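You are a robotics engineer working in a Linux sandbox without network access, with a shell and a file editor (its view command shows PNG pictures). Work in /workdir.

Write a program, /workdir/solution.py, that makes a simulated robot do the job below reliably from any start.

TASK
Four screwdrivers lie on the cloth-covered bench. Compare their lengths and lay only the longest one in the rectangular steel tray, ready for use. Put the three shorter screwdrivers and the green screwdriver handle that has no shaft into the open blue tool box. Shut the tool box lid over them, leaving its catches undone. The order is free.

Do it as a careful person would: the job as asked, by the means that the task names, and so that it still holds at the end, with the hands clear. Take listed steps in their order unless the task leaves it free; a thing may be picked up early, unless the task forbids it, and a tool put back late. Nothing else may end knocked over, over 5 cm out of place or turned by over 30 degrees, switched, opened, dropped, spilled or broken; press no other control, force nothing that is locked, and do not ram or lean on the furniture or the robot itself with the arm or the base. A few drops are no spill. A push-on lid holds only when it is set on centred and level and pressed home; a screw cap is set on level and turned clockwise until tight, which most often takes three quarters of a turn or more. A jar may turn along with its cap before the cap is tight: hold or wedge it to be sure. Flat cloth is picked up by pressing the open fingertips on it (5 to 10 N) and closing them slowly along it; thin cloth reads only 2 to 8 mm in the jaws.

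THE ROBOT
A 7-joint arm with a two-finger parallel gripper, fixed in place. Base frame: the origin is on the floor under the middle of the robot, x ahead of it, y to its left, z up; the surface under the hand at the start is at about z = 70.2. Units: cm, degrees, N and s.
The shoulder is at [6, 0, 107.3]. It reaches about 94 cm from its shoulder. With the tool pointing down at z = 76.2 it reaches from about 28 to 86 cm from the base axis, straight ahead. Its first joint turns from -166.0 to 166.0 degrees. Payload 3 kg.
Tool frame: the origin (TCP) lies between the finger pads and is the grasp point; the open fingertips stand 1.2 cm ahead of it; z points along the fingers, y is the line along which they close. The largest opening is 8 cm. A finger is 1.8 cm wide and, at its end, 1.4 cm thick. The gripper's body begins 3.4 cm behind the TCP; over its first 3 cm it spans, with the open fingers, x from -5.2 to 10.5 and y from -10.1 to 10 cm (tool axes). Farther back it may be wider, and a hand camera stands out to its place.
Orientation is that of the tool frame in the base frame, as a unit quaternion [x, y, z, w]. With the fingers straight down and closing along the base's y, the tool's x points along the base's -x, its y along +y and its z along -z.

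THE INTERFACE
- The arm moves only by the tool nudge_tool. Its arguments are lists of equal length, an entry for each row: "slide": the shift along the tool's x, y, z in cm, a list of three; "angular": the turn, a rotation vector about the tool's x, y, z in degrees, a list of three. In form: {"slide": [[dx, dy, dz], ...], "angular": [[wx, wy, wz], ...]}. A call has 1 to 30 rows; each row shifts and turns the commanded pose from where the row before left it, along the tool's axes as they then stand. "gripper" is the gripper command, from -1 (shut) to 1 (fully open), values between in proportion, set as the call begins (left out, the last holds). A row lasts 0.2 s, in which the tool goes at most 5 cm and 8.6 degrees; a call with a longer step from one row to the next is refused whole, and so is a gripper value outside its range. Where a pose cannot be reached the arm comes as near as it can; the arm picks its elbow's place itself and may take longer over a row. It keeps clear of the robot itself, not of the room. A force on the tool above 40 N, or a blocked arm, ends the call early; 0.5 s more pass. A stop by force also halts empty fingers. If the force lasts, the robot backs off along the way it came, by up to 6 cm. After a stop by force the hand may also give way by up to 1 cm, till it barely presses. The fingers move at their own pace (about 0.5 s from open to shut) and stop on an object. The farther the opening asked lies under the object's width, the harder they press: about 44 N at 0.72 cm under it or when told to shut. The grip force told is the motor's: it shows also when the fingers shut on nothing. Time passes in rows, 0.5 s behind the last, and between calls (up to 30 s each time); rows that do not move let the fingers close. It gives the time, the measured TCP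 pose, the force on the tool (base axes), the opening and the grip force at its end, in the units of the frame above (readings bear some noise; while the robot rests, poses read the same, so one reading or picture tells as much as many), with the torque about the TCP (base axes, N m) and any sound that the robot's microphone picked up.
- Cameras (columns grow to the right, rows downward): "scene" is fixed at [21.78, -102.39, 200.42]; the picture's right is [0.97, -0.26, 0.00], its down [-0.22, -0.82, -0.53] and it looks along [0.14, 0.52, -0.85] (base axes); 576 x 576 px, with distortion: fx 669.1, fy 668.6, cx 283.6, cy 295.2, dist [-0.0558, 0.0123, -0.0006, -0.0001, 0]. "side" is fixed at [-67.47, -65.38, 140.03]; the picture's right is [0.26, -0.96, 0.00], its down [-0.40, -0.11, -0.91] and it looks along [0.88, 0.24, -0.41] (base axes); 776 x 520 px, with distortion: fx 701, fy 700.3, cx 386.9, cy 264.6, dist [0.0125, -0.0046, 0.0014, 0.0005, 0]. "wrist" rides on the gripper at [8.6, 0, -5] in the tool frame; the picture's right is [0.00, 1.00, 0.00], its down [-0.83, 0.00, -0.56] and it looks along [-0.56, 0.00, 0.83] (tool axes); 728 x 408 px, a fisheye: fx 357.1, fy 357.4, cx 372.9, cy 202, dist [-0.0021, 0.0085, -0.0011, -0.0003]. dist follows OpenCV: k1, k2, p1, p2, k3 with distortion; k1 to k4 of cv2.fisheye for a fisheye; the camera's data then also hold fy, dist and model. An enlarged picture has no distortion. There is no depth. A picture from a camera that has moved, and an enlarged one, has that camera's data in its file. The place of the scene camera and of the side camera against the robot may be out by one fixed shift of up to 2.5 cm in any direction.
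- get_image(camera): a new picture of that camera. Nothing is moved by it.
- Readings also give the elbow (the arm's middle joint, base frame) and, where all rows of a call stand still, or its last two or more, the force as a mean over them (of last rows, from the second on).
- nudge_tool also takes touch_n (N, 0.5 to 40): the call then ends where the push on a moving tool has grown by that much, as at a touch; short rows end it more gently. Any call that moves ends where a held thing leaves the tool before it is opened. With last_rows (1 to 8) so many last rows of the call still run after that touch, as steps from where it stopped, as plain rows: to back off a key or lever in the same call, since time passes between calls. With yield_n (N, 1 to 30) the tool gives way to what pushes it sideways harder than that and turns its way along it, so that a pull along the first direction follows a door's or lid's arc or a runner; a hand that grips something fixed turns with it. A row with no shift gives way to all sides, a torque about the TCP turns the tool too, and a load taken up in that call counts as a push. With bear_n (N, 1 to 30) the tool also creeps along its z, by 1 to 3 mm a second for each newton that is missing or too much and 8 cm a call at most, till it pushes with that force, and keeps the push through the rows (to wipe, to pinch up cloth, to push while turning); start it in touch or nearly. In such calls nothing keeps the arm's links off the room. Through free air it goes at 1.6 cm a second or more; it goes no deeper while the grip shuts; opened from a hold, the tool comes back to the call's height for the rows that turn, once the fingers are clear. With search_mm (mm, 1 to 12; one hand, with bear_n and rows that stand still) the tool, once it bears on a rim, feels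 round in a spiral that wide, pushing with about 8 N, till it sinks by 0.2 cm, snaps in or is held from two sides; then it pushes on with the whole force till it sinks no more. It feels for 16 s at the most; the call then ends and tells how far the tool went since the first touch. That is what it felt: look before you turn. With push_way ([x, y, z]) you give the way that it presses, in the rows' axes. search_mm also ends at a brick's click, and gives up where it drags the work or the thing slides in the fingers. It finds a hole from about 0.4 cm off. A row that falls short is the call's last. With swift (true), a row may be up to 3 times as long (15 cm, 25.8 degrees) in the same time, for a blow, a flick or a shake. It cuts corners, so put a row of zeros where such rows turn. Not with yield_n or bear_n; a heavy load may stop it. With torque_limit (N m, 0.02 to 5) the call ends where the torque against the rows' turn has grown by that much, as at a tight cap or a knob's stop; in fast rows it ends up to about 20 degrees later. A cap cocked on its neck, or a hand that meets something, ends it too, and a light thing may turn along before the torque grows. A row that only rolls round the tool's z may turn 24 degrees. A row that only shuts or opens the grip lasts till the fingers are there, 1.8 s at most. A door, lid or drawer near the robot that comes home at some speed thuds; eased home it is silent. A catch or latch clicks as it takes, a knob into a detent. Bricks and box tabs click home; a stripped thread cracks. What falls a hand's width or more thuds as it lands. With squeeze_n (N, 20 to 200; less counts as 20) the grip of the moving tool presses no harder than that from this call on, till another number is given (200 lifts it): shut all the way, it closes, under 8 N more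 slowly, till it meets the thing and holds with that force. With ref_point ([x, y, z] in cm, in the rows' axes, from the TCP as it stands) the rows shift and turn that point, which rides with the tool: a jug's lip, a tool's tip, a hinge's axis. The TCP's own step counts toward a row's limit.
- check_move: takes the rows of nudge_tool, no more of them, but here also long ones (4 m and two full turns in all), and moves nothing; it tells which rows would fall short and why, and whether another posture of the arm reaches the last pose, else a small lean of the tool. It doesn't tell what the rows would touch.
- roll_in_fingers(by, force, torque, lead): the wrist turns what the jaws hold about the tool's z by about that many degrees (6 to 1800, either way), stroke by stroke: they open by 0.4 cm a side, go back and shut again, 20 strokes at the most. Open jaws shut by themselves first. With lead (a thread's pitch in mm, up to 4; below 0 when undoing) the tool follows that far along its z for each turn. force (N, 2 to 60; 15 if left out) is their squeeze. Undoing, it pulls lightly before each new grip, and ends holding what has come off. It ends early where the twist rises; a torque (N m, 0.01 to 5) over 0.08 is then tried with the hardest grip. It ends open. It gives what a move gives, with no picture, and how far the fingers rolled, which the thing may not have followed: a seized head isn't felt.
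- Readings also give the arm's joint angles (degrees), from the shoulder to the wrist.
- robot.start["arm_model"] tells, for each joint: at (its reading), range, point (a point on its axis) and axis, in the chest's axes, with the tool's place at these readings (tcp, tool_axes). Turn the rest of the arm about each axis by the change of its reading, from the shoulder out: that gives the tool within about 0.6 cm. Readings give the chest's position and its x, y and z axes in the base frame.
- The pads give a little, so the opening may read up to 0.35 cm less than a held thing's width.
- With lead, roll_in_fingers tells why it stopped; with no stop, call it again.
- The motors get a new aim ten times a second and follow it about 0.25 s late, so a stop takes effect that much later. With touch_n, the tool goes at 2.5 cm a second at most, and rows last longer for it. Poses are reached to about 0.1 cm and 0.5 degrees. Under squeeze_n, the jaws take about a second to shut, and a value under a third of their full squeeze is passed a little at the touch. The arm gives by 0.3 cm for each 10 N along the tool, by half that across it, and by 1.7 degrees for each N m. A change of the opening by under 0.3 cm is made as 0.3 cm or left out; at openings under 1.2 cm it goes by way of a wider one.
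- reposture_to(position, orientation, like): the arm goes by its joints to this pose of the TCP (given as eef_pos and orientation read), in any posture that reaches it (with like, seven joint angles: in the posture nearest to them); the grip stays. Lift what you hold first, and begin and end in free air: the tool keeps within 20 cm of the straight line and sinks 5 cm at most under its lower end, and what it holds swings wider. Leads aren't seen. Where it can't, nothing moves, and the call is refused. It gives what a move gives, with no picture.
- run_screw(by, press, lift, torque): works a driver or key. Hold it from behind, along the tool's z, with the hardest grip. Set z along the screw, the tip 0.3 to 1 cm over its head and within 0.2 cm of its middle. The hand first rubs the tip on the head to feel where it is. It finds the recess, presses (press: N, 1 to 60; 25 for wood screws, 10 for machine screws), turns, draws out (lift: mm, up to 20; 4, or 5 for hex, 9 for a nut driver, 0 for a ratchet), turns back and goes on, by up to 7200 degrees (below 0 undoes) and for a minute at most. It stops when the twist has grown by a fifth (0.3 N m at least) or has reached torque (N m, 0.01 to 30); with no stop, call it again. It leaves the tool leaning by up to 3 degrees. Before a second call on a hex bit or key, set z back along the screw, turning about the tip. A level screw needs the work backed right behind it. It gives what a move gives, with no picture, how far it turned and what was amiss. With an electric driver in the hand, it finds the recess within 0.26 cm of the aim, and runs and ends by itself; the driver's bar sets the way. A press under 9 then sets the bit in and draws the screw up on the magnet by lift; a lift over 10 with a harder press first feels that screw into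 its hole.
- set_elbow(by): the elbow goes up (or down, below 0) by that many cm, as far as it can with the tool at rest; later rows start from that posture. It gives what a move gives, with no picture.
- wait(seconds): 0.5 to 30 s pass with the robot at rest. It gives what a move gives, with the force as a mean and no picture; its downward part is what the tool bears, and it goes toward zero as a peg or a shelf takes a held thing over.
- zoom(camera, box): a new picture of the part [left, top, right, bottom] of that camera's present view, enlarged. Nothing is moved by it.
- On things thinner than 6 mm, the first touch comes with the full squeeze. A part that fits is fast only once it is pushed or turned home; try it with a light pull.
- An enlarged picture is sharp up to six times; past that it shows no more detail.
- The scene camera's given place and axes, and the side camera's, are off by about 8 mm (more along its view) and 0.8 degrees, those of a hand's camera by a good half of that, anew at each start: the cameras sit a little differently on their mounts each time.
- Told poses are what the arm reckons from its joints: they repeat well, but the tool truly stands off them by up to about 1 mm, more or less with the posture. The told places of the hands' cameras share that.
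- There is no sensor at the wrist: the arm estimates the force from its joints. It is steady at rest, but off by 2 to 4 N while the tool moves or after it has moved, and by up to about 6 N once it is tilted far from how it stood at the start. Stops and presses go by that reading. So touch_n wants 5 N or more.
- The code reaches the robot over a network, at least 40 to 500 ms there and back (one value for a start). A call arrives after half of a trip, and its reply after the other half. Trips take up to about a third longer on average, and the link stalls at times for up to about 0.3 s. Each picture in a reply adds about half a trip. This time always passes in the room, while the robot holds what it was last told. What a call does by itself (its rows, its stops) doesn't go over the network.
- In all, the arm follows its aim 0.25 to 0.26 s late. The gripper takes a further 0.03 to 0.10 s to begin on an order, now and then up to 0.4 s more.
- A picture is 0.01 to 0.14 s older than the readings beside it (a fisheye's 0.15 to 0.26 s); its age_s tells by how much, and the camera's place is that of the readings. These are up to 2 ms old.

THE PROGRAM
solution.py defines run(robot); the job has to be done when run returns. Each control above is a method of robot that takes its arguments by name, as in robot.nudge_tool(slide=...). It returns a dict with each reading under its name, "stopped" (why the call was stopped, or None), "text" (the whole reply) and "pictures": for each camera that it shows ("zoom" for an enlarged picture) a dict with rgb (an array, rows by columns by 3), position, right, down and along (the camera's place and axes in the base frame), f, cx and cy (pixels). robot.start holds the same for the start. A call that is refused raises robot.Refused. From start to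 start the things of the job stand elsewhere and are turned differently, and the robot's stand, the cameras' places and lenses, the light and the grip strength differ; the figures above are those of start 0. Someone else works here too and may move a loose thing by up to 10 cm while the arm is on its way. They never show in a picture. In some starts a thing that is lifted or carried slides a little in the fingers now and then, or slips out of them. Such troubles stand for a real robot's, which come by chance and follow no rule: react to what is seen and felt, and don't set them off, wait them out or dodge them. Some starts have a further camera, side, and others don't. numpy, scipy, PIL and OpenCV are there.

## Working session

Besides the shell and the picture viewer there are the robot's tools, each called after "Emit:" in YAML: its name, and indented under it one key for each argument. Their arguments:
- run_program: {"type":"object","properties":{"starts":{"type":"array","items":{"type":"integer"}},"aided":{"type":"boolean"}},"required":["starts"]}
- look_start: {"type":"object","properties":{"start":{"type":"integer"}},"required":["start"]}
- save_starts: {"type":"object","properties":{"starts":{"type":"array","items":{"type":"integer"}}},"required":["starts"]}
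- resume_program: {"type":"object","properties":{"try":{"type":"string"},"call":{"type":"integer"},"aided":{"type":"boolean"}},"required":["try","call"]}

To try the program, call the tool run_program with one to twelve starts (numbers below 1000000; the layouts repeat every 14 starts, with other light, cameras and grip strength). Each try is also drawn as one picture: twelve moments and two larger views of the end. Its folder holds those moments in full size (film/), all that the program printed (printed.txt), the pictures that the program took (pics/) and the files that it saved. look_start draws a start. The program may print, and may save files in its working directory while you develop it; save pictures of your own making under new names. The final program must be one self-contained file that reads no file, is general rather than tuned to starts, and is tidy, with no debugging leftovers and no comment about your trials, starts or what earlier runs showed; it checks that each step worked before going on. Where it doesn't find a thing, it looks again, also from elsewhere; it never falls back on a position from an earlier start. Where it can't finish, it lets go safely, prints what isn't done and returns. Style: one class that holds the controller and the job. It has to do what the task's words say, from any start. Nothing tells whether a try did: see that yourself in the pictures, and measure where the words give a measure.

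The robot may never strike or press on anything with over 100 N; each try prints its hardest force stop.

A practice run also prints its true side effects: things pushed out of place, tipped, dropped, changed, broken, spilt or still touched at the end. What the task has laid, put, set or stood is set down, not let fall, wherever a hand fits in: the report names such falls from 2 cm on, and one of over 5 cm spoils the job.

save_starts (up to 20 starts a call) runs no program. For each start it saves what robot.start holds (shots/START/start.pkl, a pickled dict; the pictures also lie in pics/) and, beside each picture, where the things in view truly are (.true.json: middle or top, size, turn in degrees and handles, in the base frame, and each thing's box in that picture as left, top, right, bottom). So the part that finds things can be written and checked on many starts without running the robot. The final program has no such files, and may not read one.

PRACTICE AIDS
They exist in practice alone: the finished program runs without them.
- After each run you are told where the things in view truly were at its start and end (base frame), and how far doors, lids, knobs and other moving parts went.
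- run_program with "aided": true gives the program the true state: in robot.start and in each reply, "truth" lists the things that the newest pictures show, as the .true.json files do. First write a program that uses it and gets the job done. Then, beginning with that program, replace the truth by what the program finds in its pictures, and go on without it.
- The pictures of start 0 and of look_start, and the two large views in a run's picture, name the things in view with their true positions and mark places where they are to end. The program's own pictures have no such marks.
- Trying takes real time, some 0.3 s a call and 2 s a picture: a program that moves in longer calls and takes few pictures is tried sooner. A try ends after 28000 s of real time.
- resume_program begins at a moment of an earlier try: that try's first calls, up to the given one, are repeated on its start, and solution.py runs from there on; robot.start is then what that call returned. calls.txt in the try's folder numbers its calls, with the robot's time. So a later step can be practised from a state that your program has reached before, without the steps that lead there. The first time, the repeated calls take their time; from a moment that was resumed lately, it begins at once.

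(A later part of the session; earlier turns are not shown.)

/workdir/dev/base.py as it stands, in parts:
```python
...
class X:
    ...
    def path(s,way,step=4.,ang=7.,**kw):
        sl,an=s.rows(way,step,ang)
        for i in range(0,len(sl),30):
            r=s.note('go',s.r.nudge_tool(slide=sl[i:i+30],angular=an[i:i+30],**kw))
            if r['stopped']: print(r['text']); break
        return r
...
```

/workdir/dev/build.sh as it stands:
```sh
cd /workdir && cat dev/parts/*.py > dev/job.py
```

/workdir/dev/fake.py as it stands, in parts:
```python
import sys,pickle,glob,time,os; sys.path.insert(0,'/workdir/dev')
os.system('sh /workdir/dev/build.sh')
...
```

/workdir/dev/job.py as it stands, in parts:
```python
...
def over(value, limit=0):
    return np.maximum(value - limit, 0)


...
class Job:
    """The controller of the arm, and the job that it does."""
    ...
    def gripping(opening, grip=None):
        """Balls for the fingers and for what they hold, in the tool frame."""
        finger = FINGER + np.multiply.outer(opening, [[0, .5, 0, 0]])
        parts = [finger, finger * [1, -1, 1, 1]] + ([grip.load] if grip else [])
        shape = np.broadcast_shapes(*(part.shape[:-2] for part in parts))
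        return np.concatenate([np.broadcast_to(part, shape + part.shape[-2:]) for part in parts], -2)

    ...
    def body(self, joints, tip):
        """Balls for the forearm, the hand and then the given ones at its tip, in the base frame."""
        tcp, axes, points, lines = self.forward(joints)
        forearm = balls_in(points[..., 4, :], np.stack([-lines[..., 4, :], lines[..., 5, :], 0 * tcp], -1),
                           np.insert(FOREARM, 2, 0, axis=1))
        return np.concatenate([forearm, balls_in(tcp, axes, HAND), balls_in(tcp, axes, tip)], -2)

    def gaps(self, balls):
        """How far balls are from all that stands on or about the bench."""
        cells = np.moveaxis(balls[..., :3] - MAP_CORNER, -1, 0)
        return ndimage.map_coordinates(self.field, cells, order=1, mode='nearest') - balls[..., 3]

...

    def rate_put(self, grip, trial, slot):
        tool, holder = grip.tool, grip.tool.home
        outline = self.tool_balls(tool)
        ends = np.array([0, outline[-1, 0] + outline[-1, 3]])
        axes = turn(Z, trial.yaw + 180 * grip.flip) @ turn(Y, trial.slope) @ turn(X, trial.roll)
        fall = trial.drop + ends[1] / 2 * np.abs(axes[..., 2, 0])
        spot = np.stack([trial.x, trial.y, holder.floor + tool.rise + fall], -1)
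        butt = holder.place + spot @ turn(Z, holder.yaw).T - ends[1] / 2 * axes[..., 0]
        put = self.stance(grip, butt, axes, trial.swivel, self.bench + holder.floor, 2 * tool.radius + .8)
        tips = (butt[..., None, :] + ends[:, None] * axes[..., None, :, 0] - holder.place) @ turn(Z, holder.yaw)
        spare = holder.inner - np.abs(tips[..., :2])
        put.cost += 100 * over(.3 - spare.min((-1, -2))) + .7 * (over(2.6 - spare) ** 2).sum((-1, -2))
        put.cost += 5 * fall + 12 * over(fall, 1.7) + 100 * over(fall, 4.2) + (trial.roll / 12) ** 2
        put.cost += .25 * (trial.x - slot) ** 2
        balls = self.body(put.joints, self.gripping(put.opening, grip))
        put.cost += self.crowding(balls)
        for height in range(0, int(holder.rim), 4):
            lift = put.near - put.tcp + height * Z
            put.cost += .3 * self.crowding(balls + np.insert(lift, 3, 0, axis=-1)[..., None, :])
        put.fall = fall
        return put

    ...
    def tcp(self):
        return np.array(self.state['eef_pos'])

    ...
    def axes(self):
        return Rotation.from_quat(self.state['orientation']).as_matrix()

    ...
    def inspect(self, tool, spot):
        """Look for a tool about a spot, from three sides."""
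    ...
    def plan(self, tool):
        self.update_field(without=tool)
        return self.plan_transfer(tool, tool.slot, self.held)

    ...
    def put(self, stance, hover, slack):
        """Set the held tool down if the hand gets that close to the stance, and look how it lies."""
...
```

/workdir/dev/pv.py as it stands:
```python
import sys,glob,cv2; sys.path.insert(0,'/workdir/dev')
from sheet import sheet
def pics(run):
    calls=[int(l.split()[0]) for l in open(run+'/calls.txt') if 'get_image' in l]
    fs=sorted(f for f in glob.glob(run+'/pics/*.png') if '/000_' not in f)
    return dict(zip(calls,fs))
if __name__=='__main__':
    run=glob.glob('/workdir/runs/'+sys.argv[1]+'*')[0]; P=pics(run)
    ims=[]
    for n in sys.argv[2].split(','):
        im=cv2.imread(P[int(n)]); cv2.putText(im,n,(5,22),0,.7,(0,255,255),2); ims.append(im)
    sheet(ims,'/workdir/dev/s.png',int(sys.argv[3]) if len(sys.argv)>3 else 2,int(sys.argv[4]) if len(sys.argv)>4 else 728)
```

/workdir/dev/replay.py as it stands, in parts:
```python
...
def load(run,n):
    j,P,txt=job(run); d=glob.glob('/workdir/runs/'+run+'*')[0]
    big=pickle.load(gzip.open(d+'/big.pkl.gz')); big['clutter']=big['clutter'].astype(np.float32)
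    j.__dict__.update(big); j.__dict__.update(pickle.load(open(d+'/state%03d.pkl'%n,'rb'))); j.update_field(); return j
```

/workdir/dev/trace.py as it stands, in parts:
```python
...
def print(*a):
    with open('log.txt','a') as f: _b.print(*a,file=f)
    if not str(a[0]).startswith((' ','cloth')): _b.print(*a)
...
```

```bash
cd /workdir && for r in 034_start107 034_start121; do echo == $r; grep -E "^  plan|      T .*(screwdriver|tool ?box)|STOP|inhand|lidplan|glide short" runs/$r/log.txt | cut -c1-230; ls runs/$r | tr '\n' ' '; done; cat dev/t_plan.py | head -40
```

```text
== 034_start107
  plan 56 yellow [2.3, 1.7, 2.3, 1.9] pick [-0.1, -0.1, 0.8, 0.8, -8.4] [85.0, 5.0, 0.0] 4.86 put [59.8, -30.2, 72.0] [-26.0, 5.0, -0.0] fall 0.0 gap 1.35 42
  inhand  74 [-0.9, 0.0, 0.0] 0 2.81
  plan 80 brown [35.3, 47.8, 43.2, 33.4] pick [-0.4, 0.1, 0.8, 0.7, 0.3] [-100.0, 3.0, 0.0] 4.18 put [76.6, 16.8, 75.7] [147.0, 21.0, 5.0] fall 2.17 gap 0.83 28
  inhand  98 [-0.2, -0.0, -0.1] 19 1.4
      T 100 thin screwdriver [80.0, 14.5, 73.4] -> [81.1, 15.6, 71.3] -33.0 60
  plan 104 red [30.4, 39.4, 34.3, 27.3] pick [-0.0, -0.4, 0.8, 0.7, 5.3] [-19.0, -0.0, 0.0] 1.99 put [78.3, 11.6, 75.1] [152.0, 18.0, 3.0] fall 1.78 gap 1.04 9
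  inhand  124 [-0.3, -0.0, 0.0] 19 1.92
      T 126 short screwdriver [80.8, 10.2, 73.4] -> [81.6, 9.6, 71.5] -23.0 0
  plan 130 green [44.5, 44.7, 34.6, 34.0] pick [3.6, -0.4, 0.9, 0.7, -1.7] [168.0, 7.0, -4.0] 12.96 put [78.4, 6.0, 74.2] [154.0, 19.0, 2.0] fall 1.71 gap 0.44 32
  inhand  152 [-0.3, -0.0, -0.0] 13 2.37
      T 154 screwdriver handle [78.4, 5.9, 73.4] -> [79.0, 6.7, 71.7] -25.0 60
  plan 158 blue [20.2, 31.3, 23.9, 18.6] pick [1.4, 0.1, 0.8, 0.8, -0.6] [67.0, -2.0, -1.0] 2.38 put [78.3, 3.4, 75.6] [149.0, 19.0, 6.0] fall 1.71 gap 1.0 32
  inhand  177 [-0.6, -0.0, 0.0] 21 3.51
      T 179 stubby screwdriver [80.2, 2.1, 74.3] -> [79.5, 1.2, 72.2] -38.0 22
  lidplan 218 [61.0, 53.3, 56.4, 50.5] 26.83 [65.25, 18.23, 98.33] [-176.0, 20.0, 0.0] [-176.0, -16.0, 0.0]
      T 225 tool box lid [64.6, 8.2, 87.6] -> [77.5, 9.3, 87.4] 25.7 
      T 226 tool box lid [77.5, 9.3, 87.4] -> [79.3, 9.4, 85.3] 9.6 
      T 228 tool box lid [79.3, 9.4, 85.3] -> [80.1, 9.5, 83.8] -0.0 
  glide short 228 0.35 [0.2, -2.2, 1.9]
big.pkl.gz calls.txt film film.png log.txt pics printed.txt solution.py state056.pkl state080.pkl state104.pkl state130.pkl state158.pkl state207.pkl == 034_start121
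  plan 56 yellow [2.2, 1.6, 2.4, 2.0] pick [0.1, 0.0, 0.8, 0.8, -10.1] [85.0, 4.0, -0.0] 4.81 put [59.7, -30.0, 72.0] [-25.0, 4.0, 0.0] fall 0.01 gap 1.38 42
  inhand  74 [-0.6, -0.0, 0.1] 0 2.79
  plan 80 brown [35.0, 49.0, 46.2, 33.3] pick [-0.2, 0.1, 0.8, 0.8, 0.9] [-100.0, 3.0, 0.0] 4.31 put [77.1, 16.3, 75.6] [145.0, 20.0, 5.0] fall 2.11 gap 0.81 28
  inhand  97 [-0.4, -0.0, -0.1] 18 1.41
      T 99 thin screwdriver [80.2, 13.9, 73.6] -> [78.4, 8.8, 71.3] -31.0 60
  plan 114 red [30.9, 42.2, 34.8, 27.6] pick [3.3, 0.1, 0.8, 0.8, 7.6] [-19.0, 1.0, -3.0] 2.16 put [77.8, 12.1, 75.1] [156.0, 20.0, 1.0] fall 1.83 gap 0.58 32
  inhand  133 [-0.2, 0.0, 0.0] 20 1.91
      T 135 short screwdriver [80.5, 10.9, 73.4] -> [81.2, 10.4, 71.5] -34.0 0
  plan 139 green [47.1, 44.2, 35.7, 32.9] pick [-0.8, 0.2, 0.8, 0.8, 2.1] [168.0, 1.0, 1.0] 14.76 put [78.5, 5.5, 74.3] [147.0, 19.0, 4.0] fall 1.74 gap 0.69 9
  inhand  160 [-0.4, 0.0, -0.1] 18 2.33
      T 162 screwdriver handle [78.3, 5.5, 73.5] -> [78.5, 5.3, 71.7] -37.0 0
  plan 166 blue [21.5, 37.0, 27.5, 20.9] pick [3.4, 1.0, 0.8, 0.8, 2.6] [68.0, -1.0, -3.0] 2.47 put [77.8, 2.5, 75.5] [147.0, 20.0, 8.0] fall 1.72 gap 0.82 51
  inhand  185 [-0.5, -0.1, -0.0] 21 3.48
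      T 187 stubby screwdriver [79.6, 1.2, 74.2] -> [78.8, 0.4, 72.2] -39.0 22
  lidplan 227 [61.0, 53.4, 56.4, 50.5] 26.79 [65.25, 18.29, 98.33] [-176.0, 20.0, 0.0] [-176.0, -16.0, 0.0]
      T 234 tool box lid [64.6, 8.2, 87.6] -> [77.5, 9.3, 87.5] 26.5 
      T 235 tool box lid [77.5, 9.3, 87.5] -> [80.3, 9.6, 83.8] -0.0 
  glide short 237 0.29 [0.5, -0.5, 0.1]
big.pkl.gz calls.txt film film.png log.txt pics printed.txt solution.py state056.pkl state080.pkl state114.pkl state139.pkl state166.pkl state216.pkl from fake import *
def at(j,q,w):
    p,R=j.forward(q)[:2]; j.state={'joint angles':q,'gripper_width':w,'eef_pos':p,'orientation':Rot.from_matrix(R).as_quat()}
def way(j,q,tag):
    t=time.time()
    try: j.plan_way(q)
    except RuntimeError as e: print('!!!',e)
    f('      way',tag,*j.dbg,'t',time.time()-t); at(j,q,j.state['gripper_width'])
for n in sys.argv[2:]:
    j,T=saved(n); t=time.time(); j.map_clutter(); f('==',n,int(n)%14,time.time()-t,j.box.place,j.box.yaw)
    slots=iter([6.6,2.2,-2.2,-6.6]); left=np.sign(turn(Z,j.box.yaw)[1,0]); at(j,np.array([-72,10,0,110,0,55,-72.]),0)
    for tool in j.tools:
        tool.home=j.tray if tool.colour=='yellow' else j.box; slot=0 if tool.home is j.tray else left*next(slots)
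        if tool.colour not in sys.argv[1] and 'all' not in sys.argv[1]:
            tool.yaw=tool.home.yaw+90*(tool.home is j.box); tool.butt=tool.home.place+turn(Z,tool.home.yaw)@[slot,0,.4+tool.rise]-turn(Z,tool.yaw)[:,0]*tool.length/2; continue
        t=time.time(); j.update_field(tool); p=j.plan_transfer(tool,slot)
        gp=j.gaps(j.body(p.pick.joints,j.gripping(p.pick.opening))); gq=j.gaps(j.body(p.put.joints,j.gripping(p.put.opening,p.grip)))
        c=(p.put.butt+p.put.tool_axes[:,0]*tool.length/2-tool.home.place)@turn(Z,tool.home.yaw)
        f(tool.colour,j.dbg,'g',p.grip.cost,p.grip.flip,'| pick',p.pick.cost,np.array(p.pick.choice),ang(p.pick.axes)[:2],gp.min(),int(gp.argmin()),'| put',p.put.cost,c[:2],ang(p.put.axes),p.put.fall,p.put.joints[[2,3]],gq.min(),int(gq.argmin()),'t',time.time()-t)
        if 'way' in sys.argv[1]:
            h=j.plan_hover(p.grip,p.pick); j.state['gripper_width']=p.pick.opening; f('      hover',h.cost,h.tcp-p.pick.near); way(j,h.joints,'pick'); j.held=p.grip
            h=j.plan_hover(p.grip,p.put); f('      hover',h.cost,h.tcp-p.put.near); way(j,h.joints,'put'); j.held=None
        tool.butt=p.put.butt.copy(); tool.butt[2]=70.6+tool.rise; tool.yaw=ang(p.put.tool_axes)[0]
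    if 'lid' in sys.argv[1]:
        j.update_field(); t=time.time(); q=j.plan_look(j.box.place+3*Z,32,180); f('look',q,j.forward(q)[0],j.gaps(j.body(q,j.tip())).min(),time.time()-t); way(j,q,'look')
        j.update_field(lid=False); t=time.time(); p=j.plan_lid(); f('lid',j.dbg,p.end,p.tcp[0],p.tcp[-1],ang(p.axes[0]),ang(p.axes[15]),ang(p.axes[-1]),p.start,time.time()-t)
        j.update_field(); way(j,p.start,'lid')
```

View /workdir/runs/037_start359/film.png

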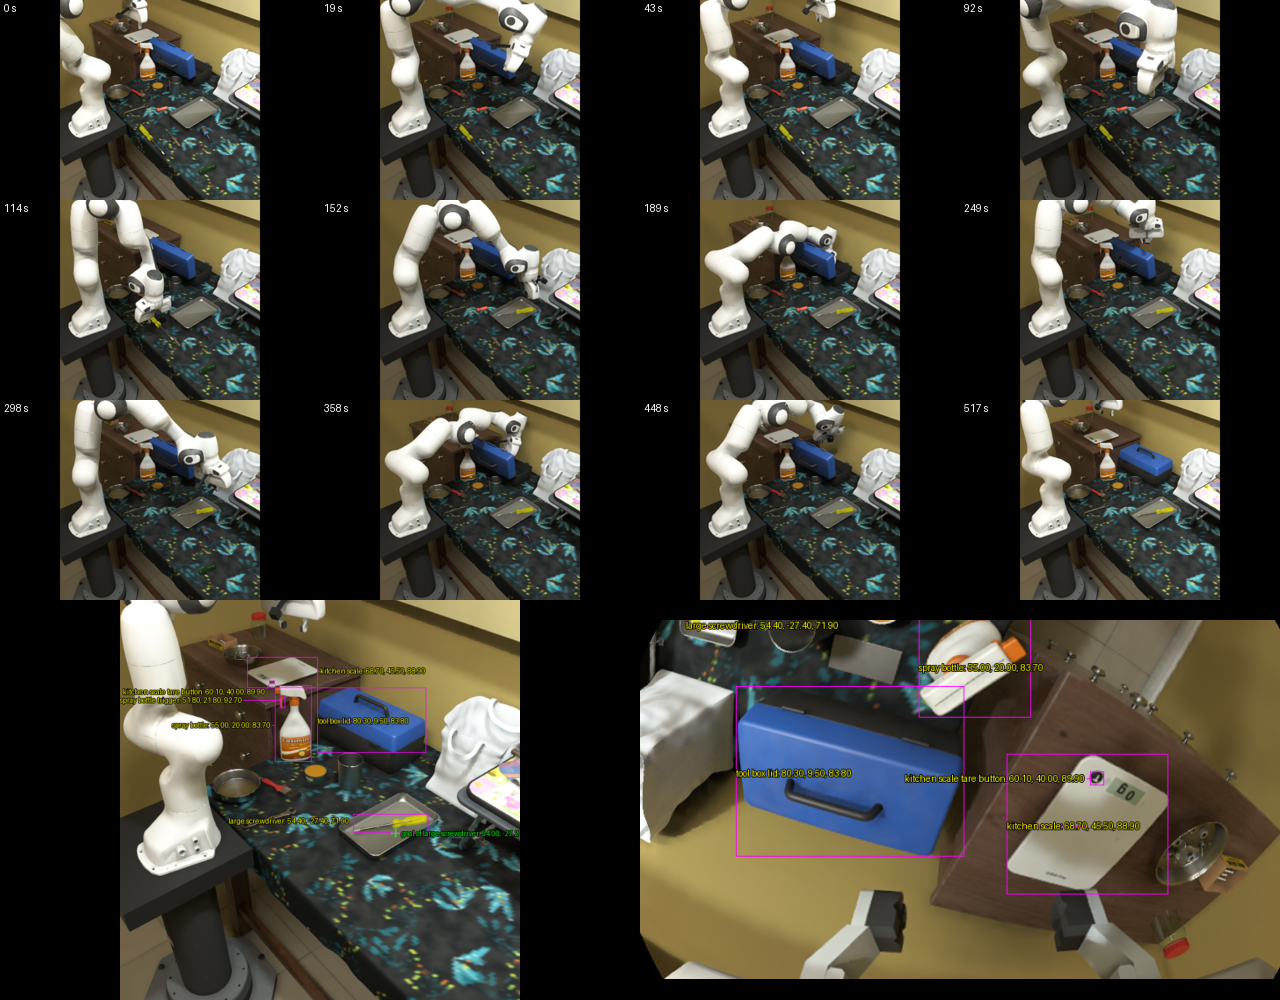

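```bash
cd /workdir && cp solution.py dev/final_v2.py && head -20 dev/fake.py && cat > dev/t_fall.py <<'E'
import sys; sys.path.insert(0,'/workdir/dev')
from replay import *
import job as J, inspect, textwrap
src=textwrap.dedent(inspect.getsource(J.Job.rate_put))
def variant(expr):
    ns={}; exec(src.replace('5 * fall + 12 * over(fall, 1.7)',expr),J.__dict__,ns); return ns['rate_put']
V={'old':'5 * fall + 12 * over(fall, 1.7)','k1.3':'5 * fall + 12 * over(fall, 1.3)','k1.3s':'5 * fall + 20 * over(fall, 1.3)'}
run=sys.argv[1]
for n,col in zip(map(int,sys.argv[2].split(',')),('brown','red','green','blue')):
    for k,e in V.items():
        Job.rate_put=variant(e)
        j=load(run,n); tool=[t for t in j.tools if t.colour==col][0]; p=j.plan(tool)
        g=j.gaps(j.body(p.put.joints,j.gripping(p.put.opening,p.grip)))
        print(col,k,'cost %.1f fall %.2f fore %.2f hand %.2f fing %.2f load %.2f'%(p.cost,p.put.fall,g[:14].min(),g[14:39].min(),g[39:47].min(),g[47:].min()),p.put.tcp.round(1),'depth',round(float(-p.grip.tcp@p.grip.axes[:,2]+p.grip.along*p.grip.axes[0,2]),2),flush=True)
E
cd dev && (OMP_NUM_THREADS=1 python3 t_fall.py 034_start107 80,104,130,158 > /tmp/a.txt 2>&1 & OMP_NUM_THREADS=1 python3 t_fall.py 034_start121 80,114,139,166 > /tmp/b.txt 2>&1; wait); cat /tmp/a.txt /tmp/b.txt
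```

```text
import sys,pickle,glob,time,os; sys.path.insert(0,'/workdir/dev')
os.system('sh /workdir/dev/build.sh')
import numpy as np,cv2
from scipy.spatial.transform import Rotation as Rot
from job import *
from sheet import sheet
if not hasattr(Job,'tcp'):
    Job.tcp=property(lambda s:np.array(s.state['eef_pos'])); Job.axes=property(lambda s:Rot.from_quat(s.state['orientation']).as_matrix())
    Job.fingers=staticmethod(lambda w:np.vstack([(FINGER+[0,w/2,0,0])*[1,s,1,1] for s in (1,-1)]))
NAMES={'yellow':'large screwdriver','brown':'thin screwdriver','red':'short screwdriver','green':'screwdriver handle','blue':'stubby screwdriver'}
class Fake:
    Refused=ValueError
    def __init__(s,run):
        s.L=pickle.load(open(run+'/log.pkl','rb')); s.T=s.L.pop(); s.i=0
        s.start=pickle.load(open('/workdir/shots/%d/start.pkl'%(int(run.split('start')[1])%14),'rb')); s.start['pictures']['wrist']=s.L[0]['pic']
    def wait(s,seconds):
        l=s.L[s.i]; return {'eef_pos':l['p'],'orientation':Rot.from_matrix(l['R']).as_quat(),'gripper_width':0 if s.i<21 else 8,'joint angles':l['q']}
    def get_image(s,camera):
        s.i+=1; return {'pictures':{'wrist':s.L[s.i-1]['pic']}}
def load(run,cal=True):
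brown old cost 33.4 fall 2.17 fore 1.15 hand 0.83 fing 3.24 load 2.54 [76.6 16.8 75.7] depth 0.79
brown k1.3 cost 38.2 fall 2.10 fore 1.12 hand 0.79 fing 3.31 load 2.41 [76.7 16.3 75.6] depth 0.81
brown k1.3s cost 39.9 fall 1.42 fore 0.55 hand 0.91 fing 3.98 load 2.54 [77.8 10.9 74.3] depth 0.86
red old cost 27.3 fall 1.78 fore 1.04 hand 1.10 fing 2.62 load 2.96 [78.3 11.6 75.1] depth 0.72
red k1.3 cost 31.9 fall 1.73 fore 0.97 hand 0.96 fing 2.35 load 3.38 [77.8 12.1 75. ] depth 0.67
red k1.3s cost 34.4 fall 1.35 fore 0.58 hand 0.62 fing 2.23 load 2.31 [78.6 11.4 74.4] depth 0.82
green old cost 34.0 fall 1.71 fore 0.62 hand 0.44 fing 1.28 load 2.36 [78.4  6.  74.2] depth 0.82
green k1.3 cost 38.0 fall 1.37 fore 0.39 hand 0.91 fing 0.59 load 1.63 [78.4  6.7 73.9] depth 0.89
green k1.3s cost 37.1 fall 1.29 fore 0.32 hand 0.81 fing 0.84 load 2.15 [78.4  6.3 73.8] depth 0.8
blue old cost 18.6 fall 1.71 fore 1.50 hand 1.00 fing 1.12 load 1.38 [78.3  3.4 75.6] depth 0.48
blue k1.3 cost 23.0 fall 1.51 fore 1.35 hand 0.29 fing 0.95 load 1.39 [77.7  3.3 75.3] depth 0.61
blue k1.3s cost 22.8 fall 1.30 fore 1.15 hand 0.18 fing 0.69 load 1.30 [77.8  3.2 75. ] depth 0.64
brown old cost 33.3 fall 2.11 fore 1.13 hand 0.81 fing 3.59 load 2.37 [77.1 16.3 75.6] depth 0.78
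brown k1.3 cost 37.8 fall 1.82 fore 1.02 hand 0.73 fing 3.63 load 2.72 [77.5 11.1 75. ] depth 0.69
brown k1.3s cost 42.7 fall 1.35 fore 0.39 hand 0.54 fing 3.69 load 1.87 [77.2 14.8 74.3] depth 0.88
red old cost 27.6 fall 1.83 fore 1.05 hand 0.58 fing 1.81 load 1.87 [77.8 12.1 75.1] depth 0.72
red k1.3 cost 31.6 fall 1.59 fore 0.82 hand 0.62 fing 1.52 load 1.87 [78.  12.2 74.7] depth 0.67
red k1.3s cost 36.8 fall 1.77 fore 1.10 hand 0.11 fing 1.64 load 1.30 [78.5  9.4 75.1] depth 0.75
green old cost 32.9 fall 1.74 fore 0.69 hand 1.01 fing 1.16 load 1.60 [78.5  5.5 74.3] depth 0.78
green k1.3 cost 36.1 fall 1.31 fore 0.40 hand 0.45 fing 0.75 load 1.54 [78.2  5.4 73.9] depth 0.77
green k1.3s cost 37.7 fall 1.29 fore 0.41 hand 0.67 fing 0.69 load 1.26 [78.5  5.7 74. ] depth 0.9
blue old cost 20.9 fall 1.72 fore 1.52 hand 0.87 fing 0.95 load 0.82 [77.8  2.5 75.5] depth 0.46
blue k1.3 cost 25.9 fall 1.50 fore 1.37 hand 0.27 fing 0.58 load 1.31 [76.3  2.8 75.3] depth 0.63
blue k1.3s cost 25.7 fall 1.30 fore 1.16 hand 0.37 fing 0.50 load 0.78 [77.6  2.1 75.1] depth 0.71
```

```bash
cd /workdir && for d in runs/035_* runs/036_* runs/037_*; do cmp -s solution.py $d/solution.py || echo "differs $d"; done; ls -d runs/035_* runs/036_* runs/037_* | wc -l; cat runs/03[567]_*/printed.txt | sort | uniq -c; grep -l slipped runs/03[567]_*/printed.txt | wc -l; grep -nE "dbg|truth|open\(|pickle|import " solution.py; awk 'length>120' solution.py | wc -l
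```

```text
24
      6 The blue tool: it slipped out of the fingers.
      1 The blue tool: the fingers missed it.
5
7:from types import SimpleNamespace
9:import cv2
10:import numpy as np
11:from scipy import ndimage
12:from scipy.optimize import least_squares
13:from scipy.spatial.transform import Rotation
0
```

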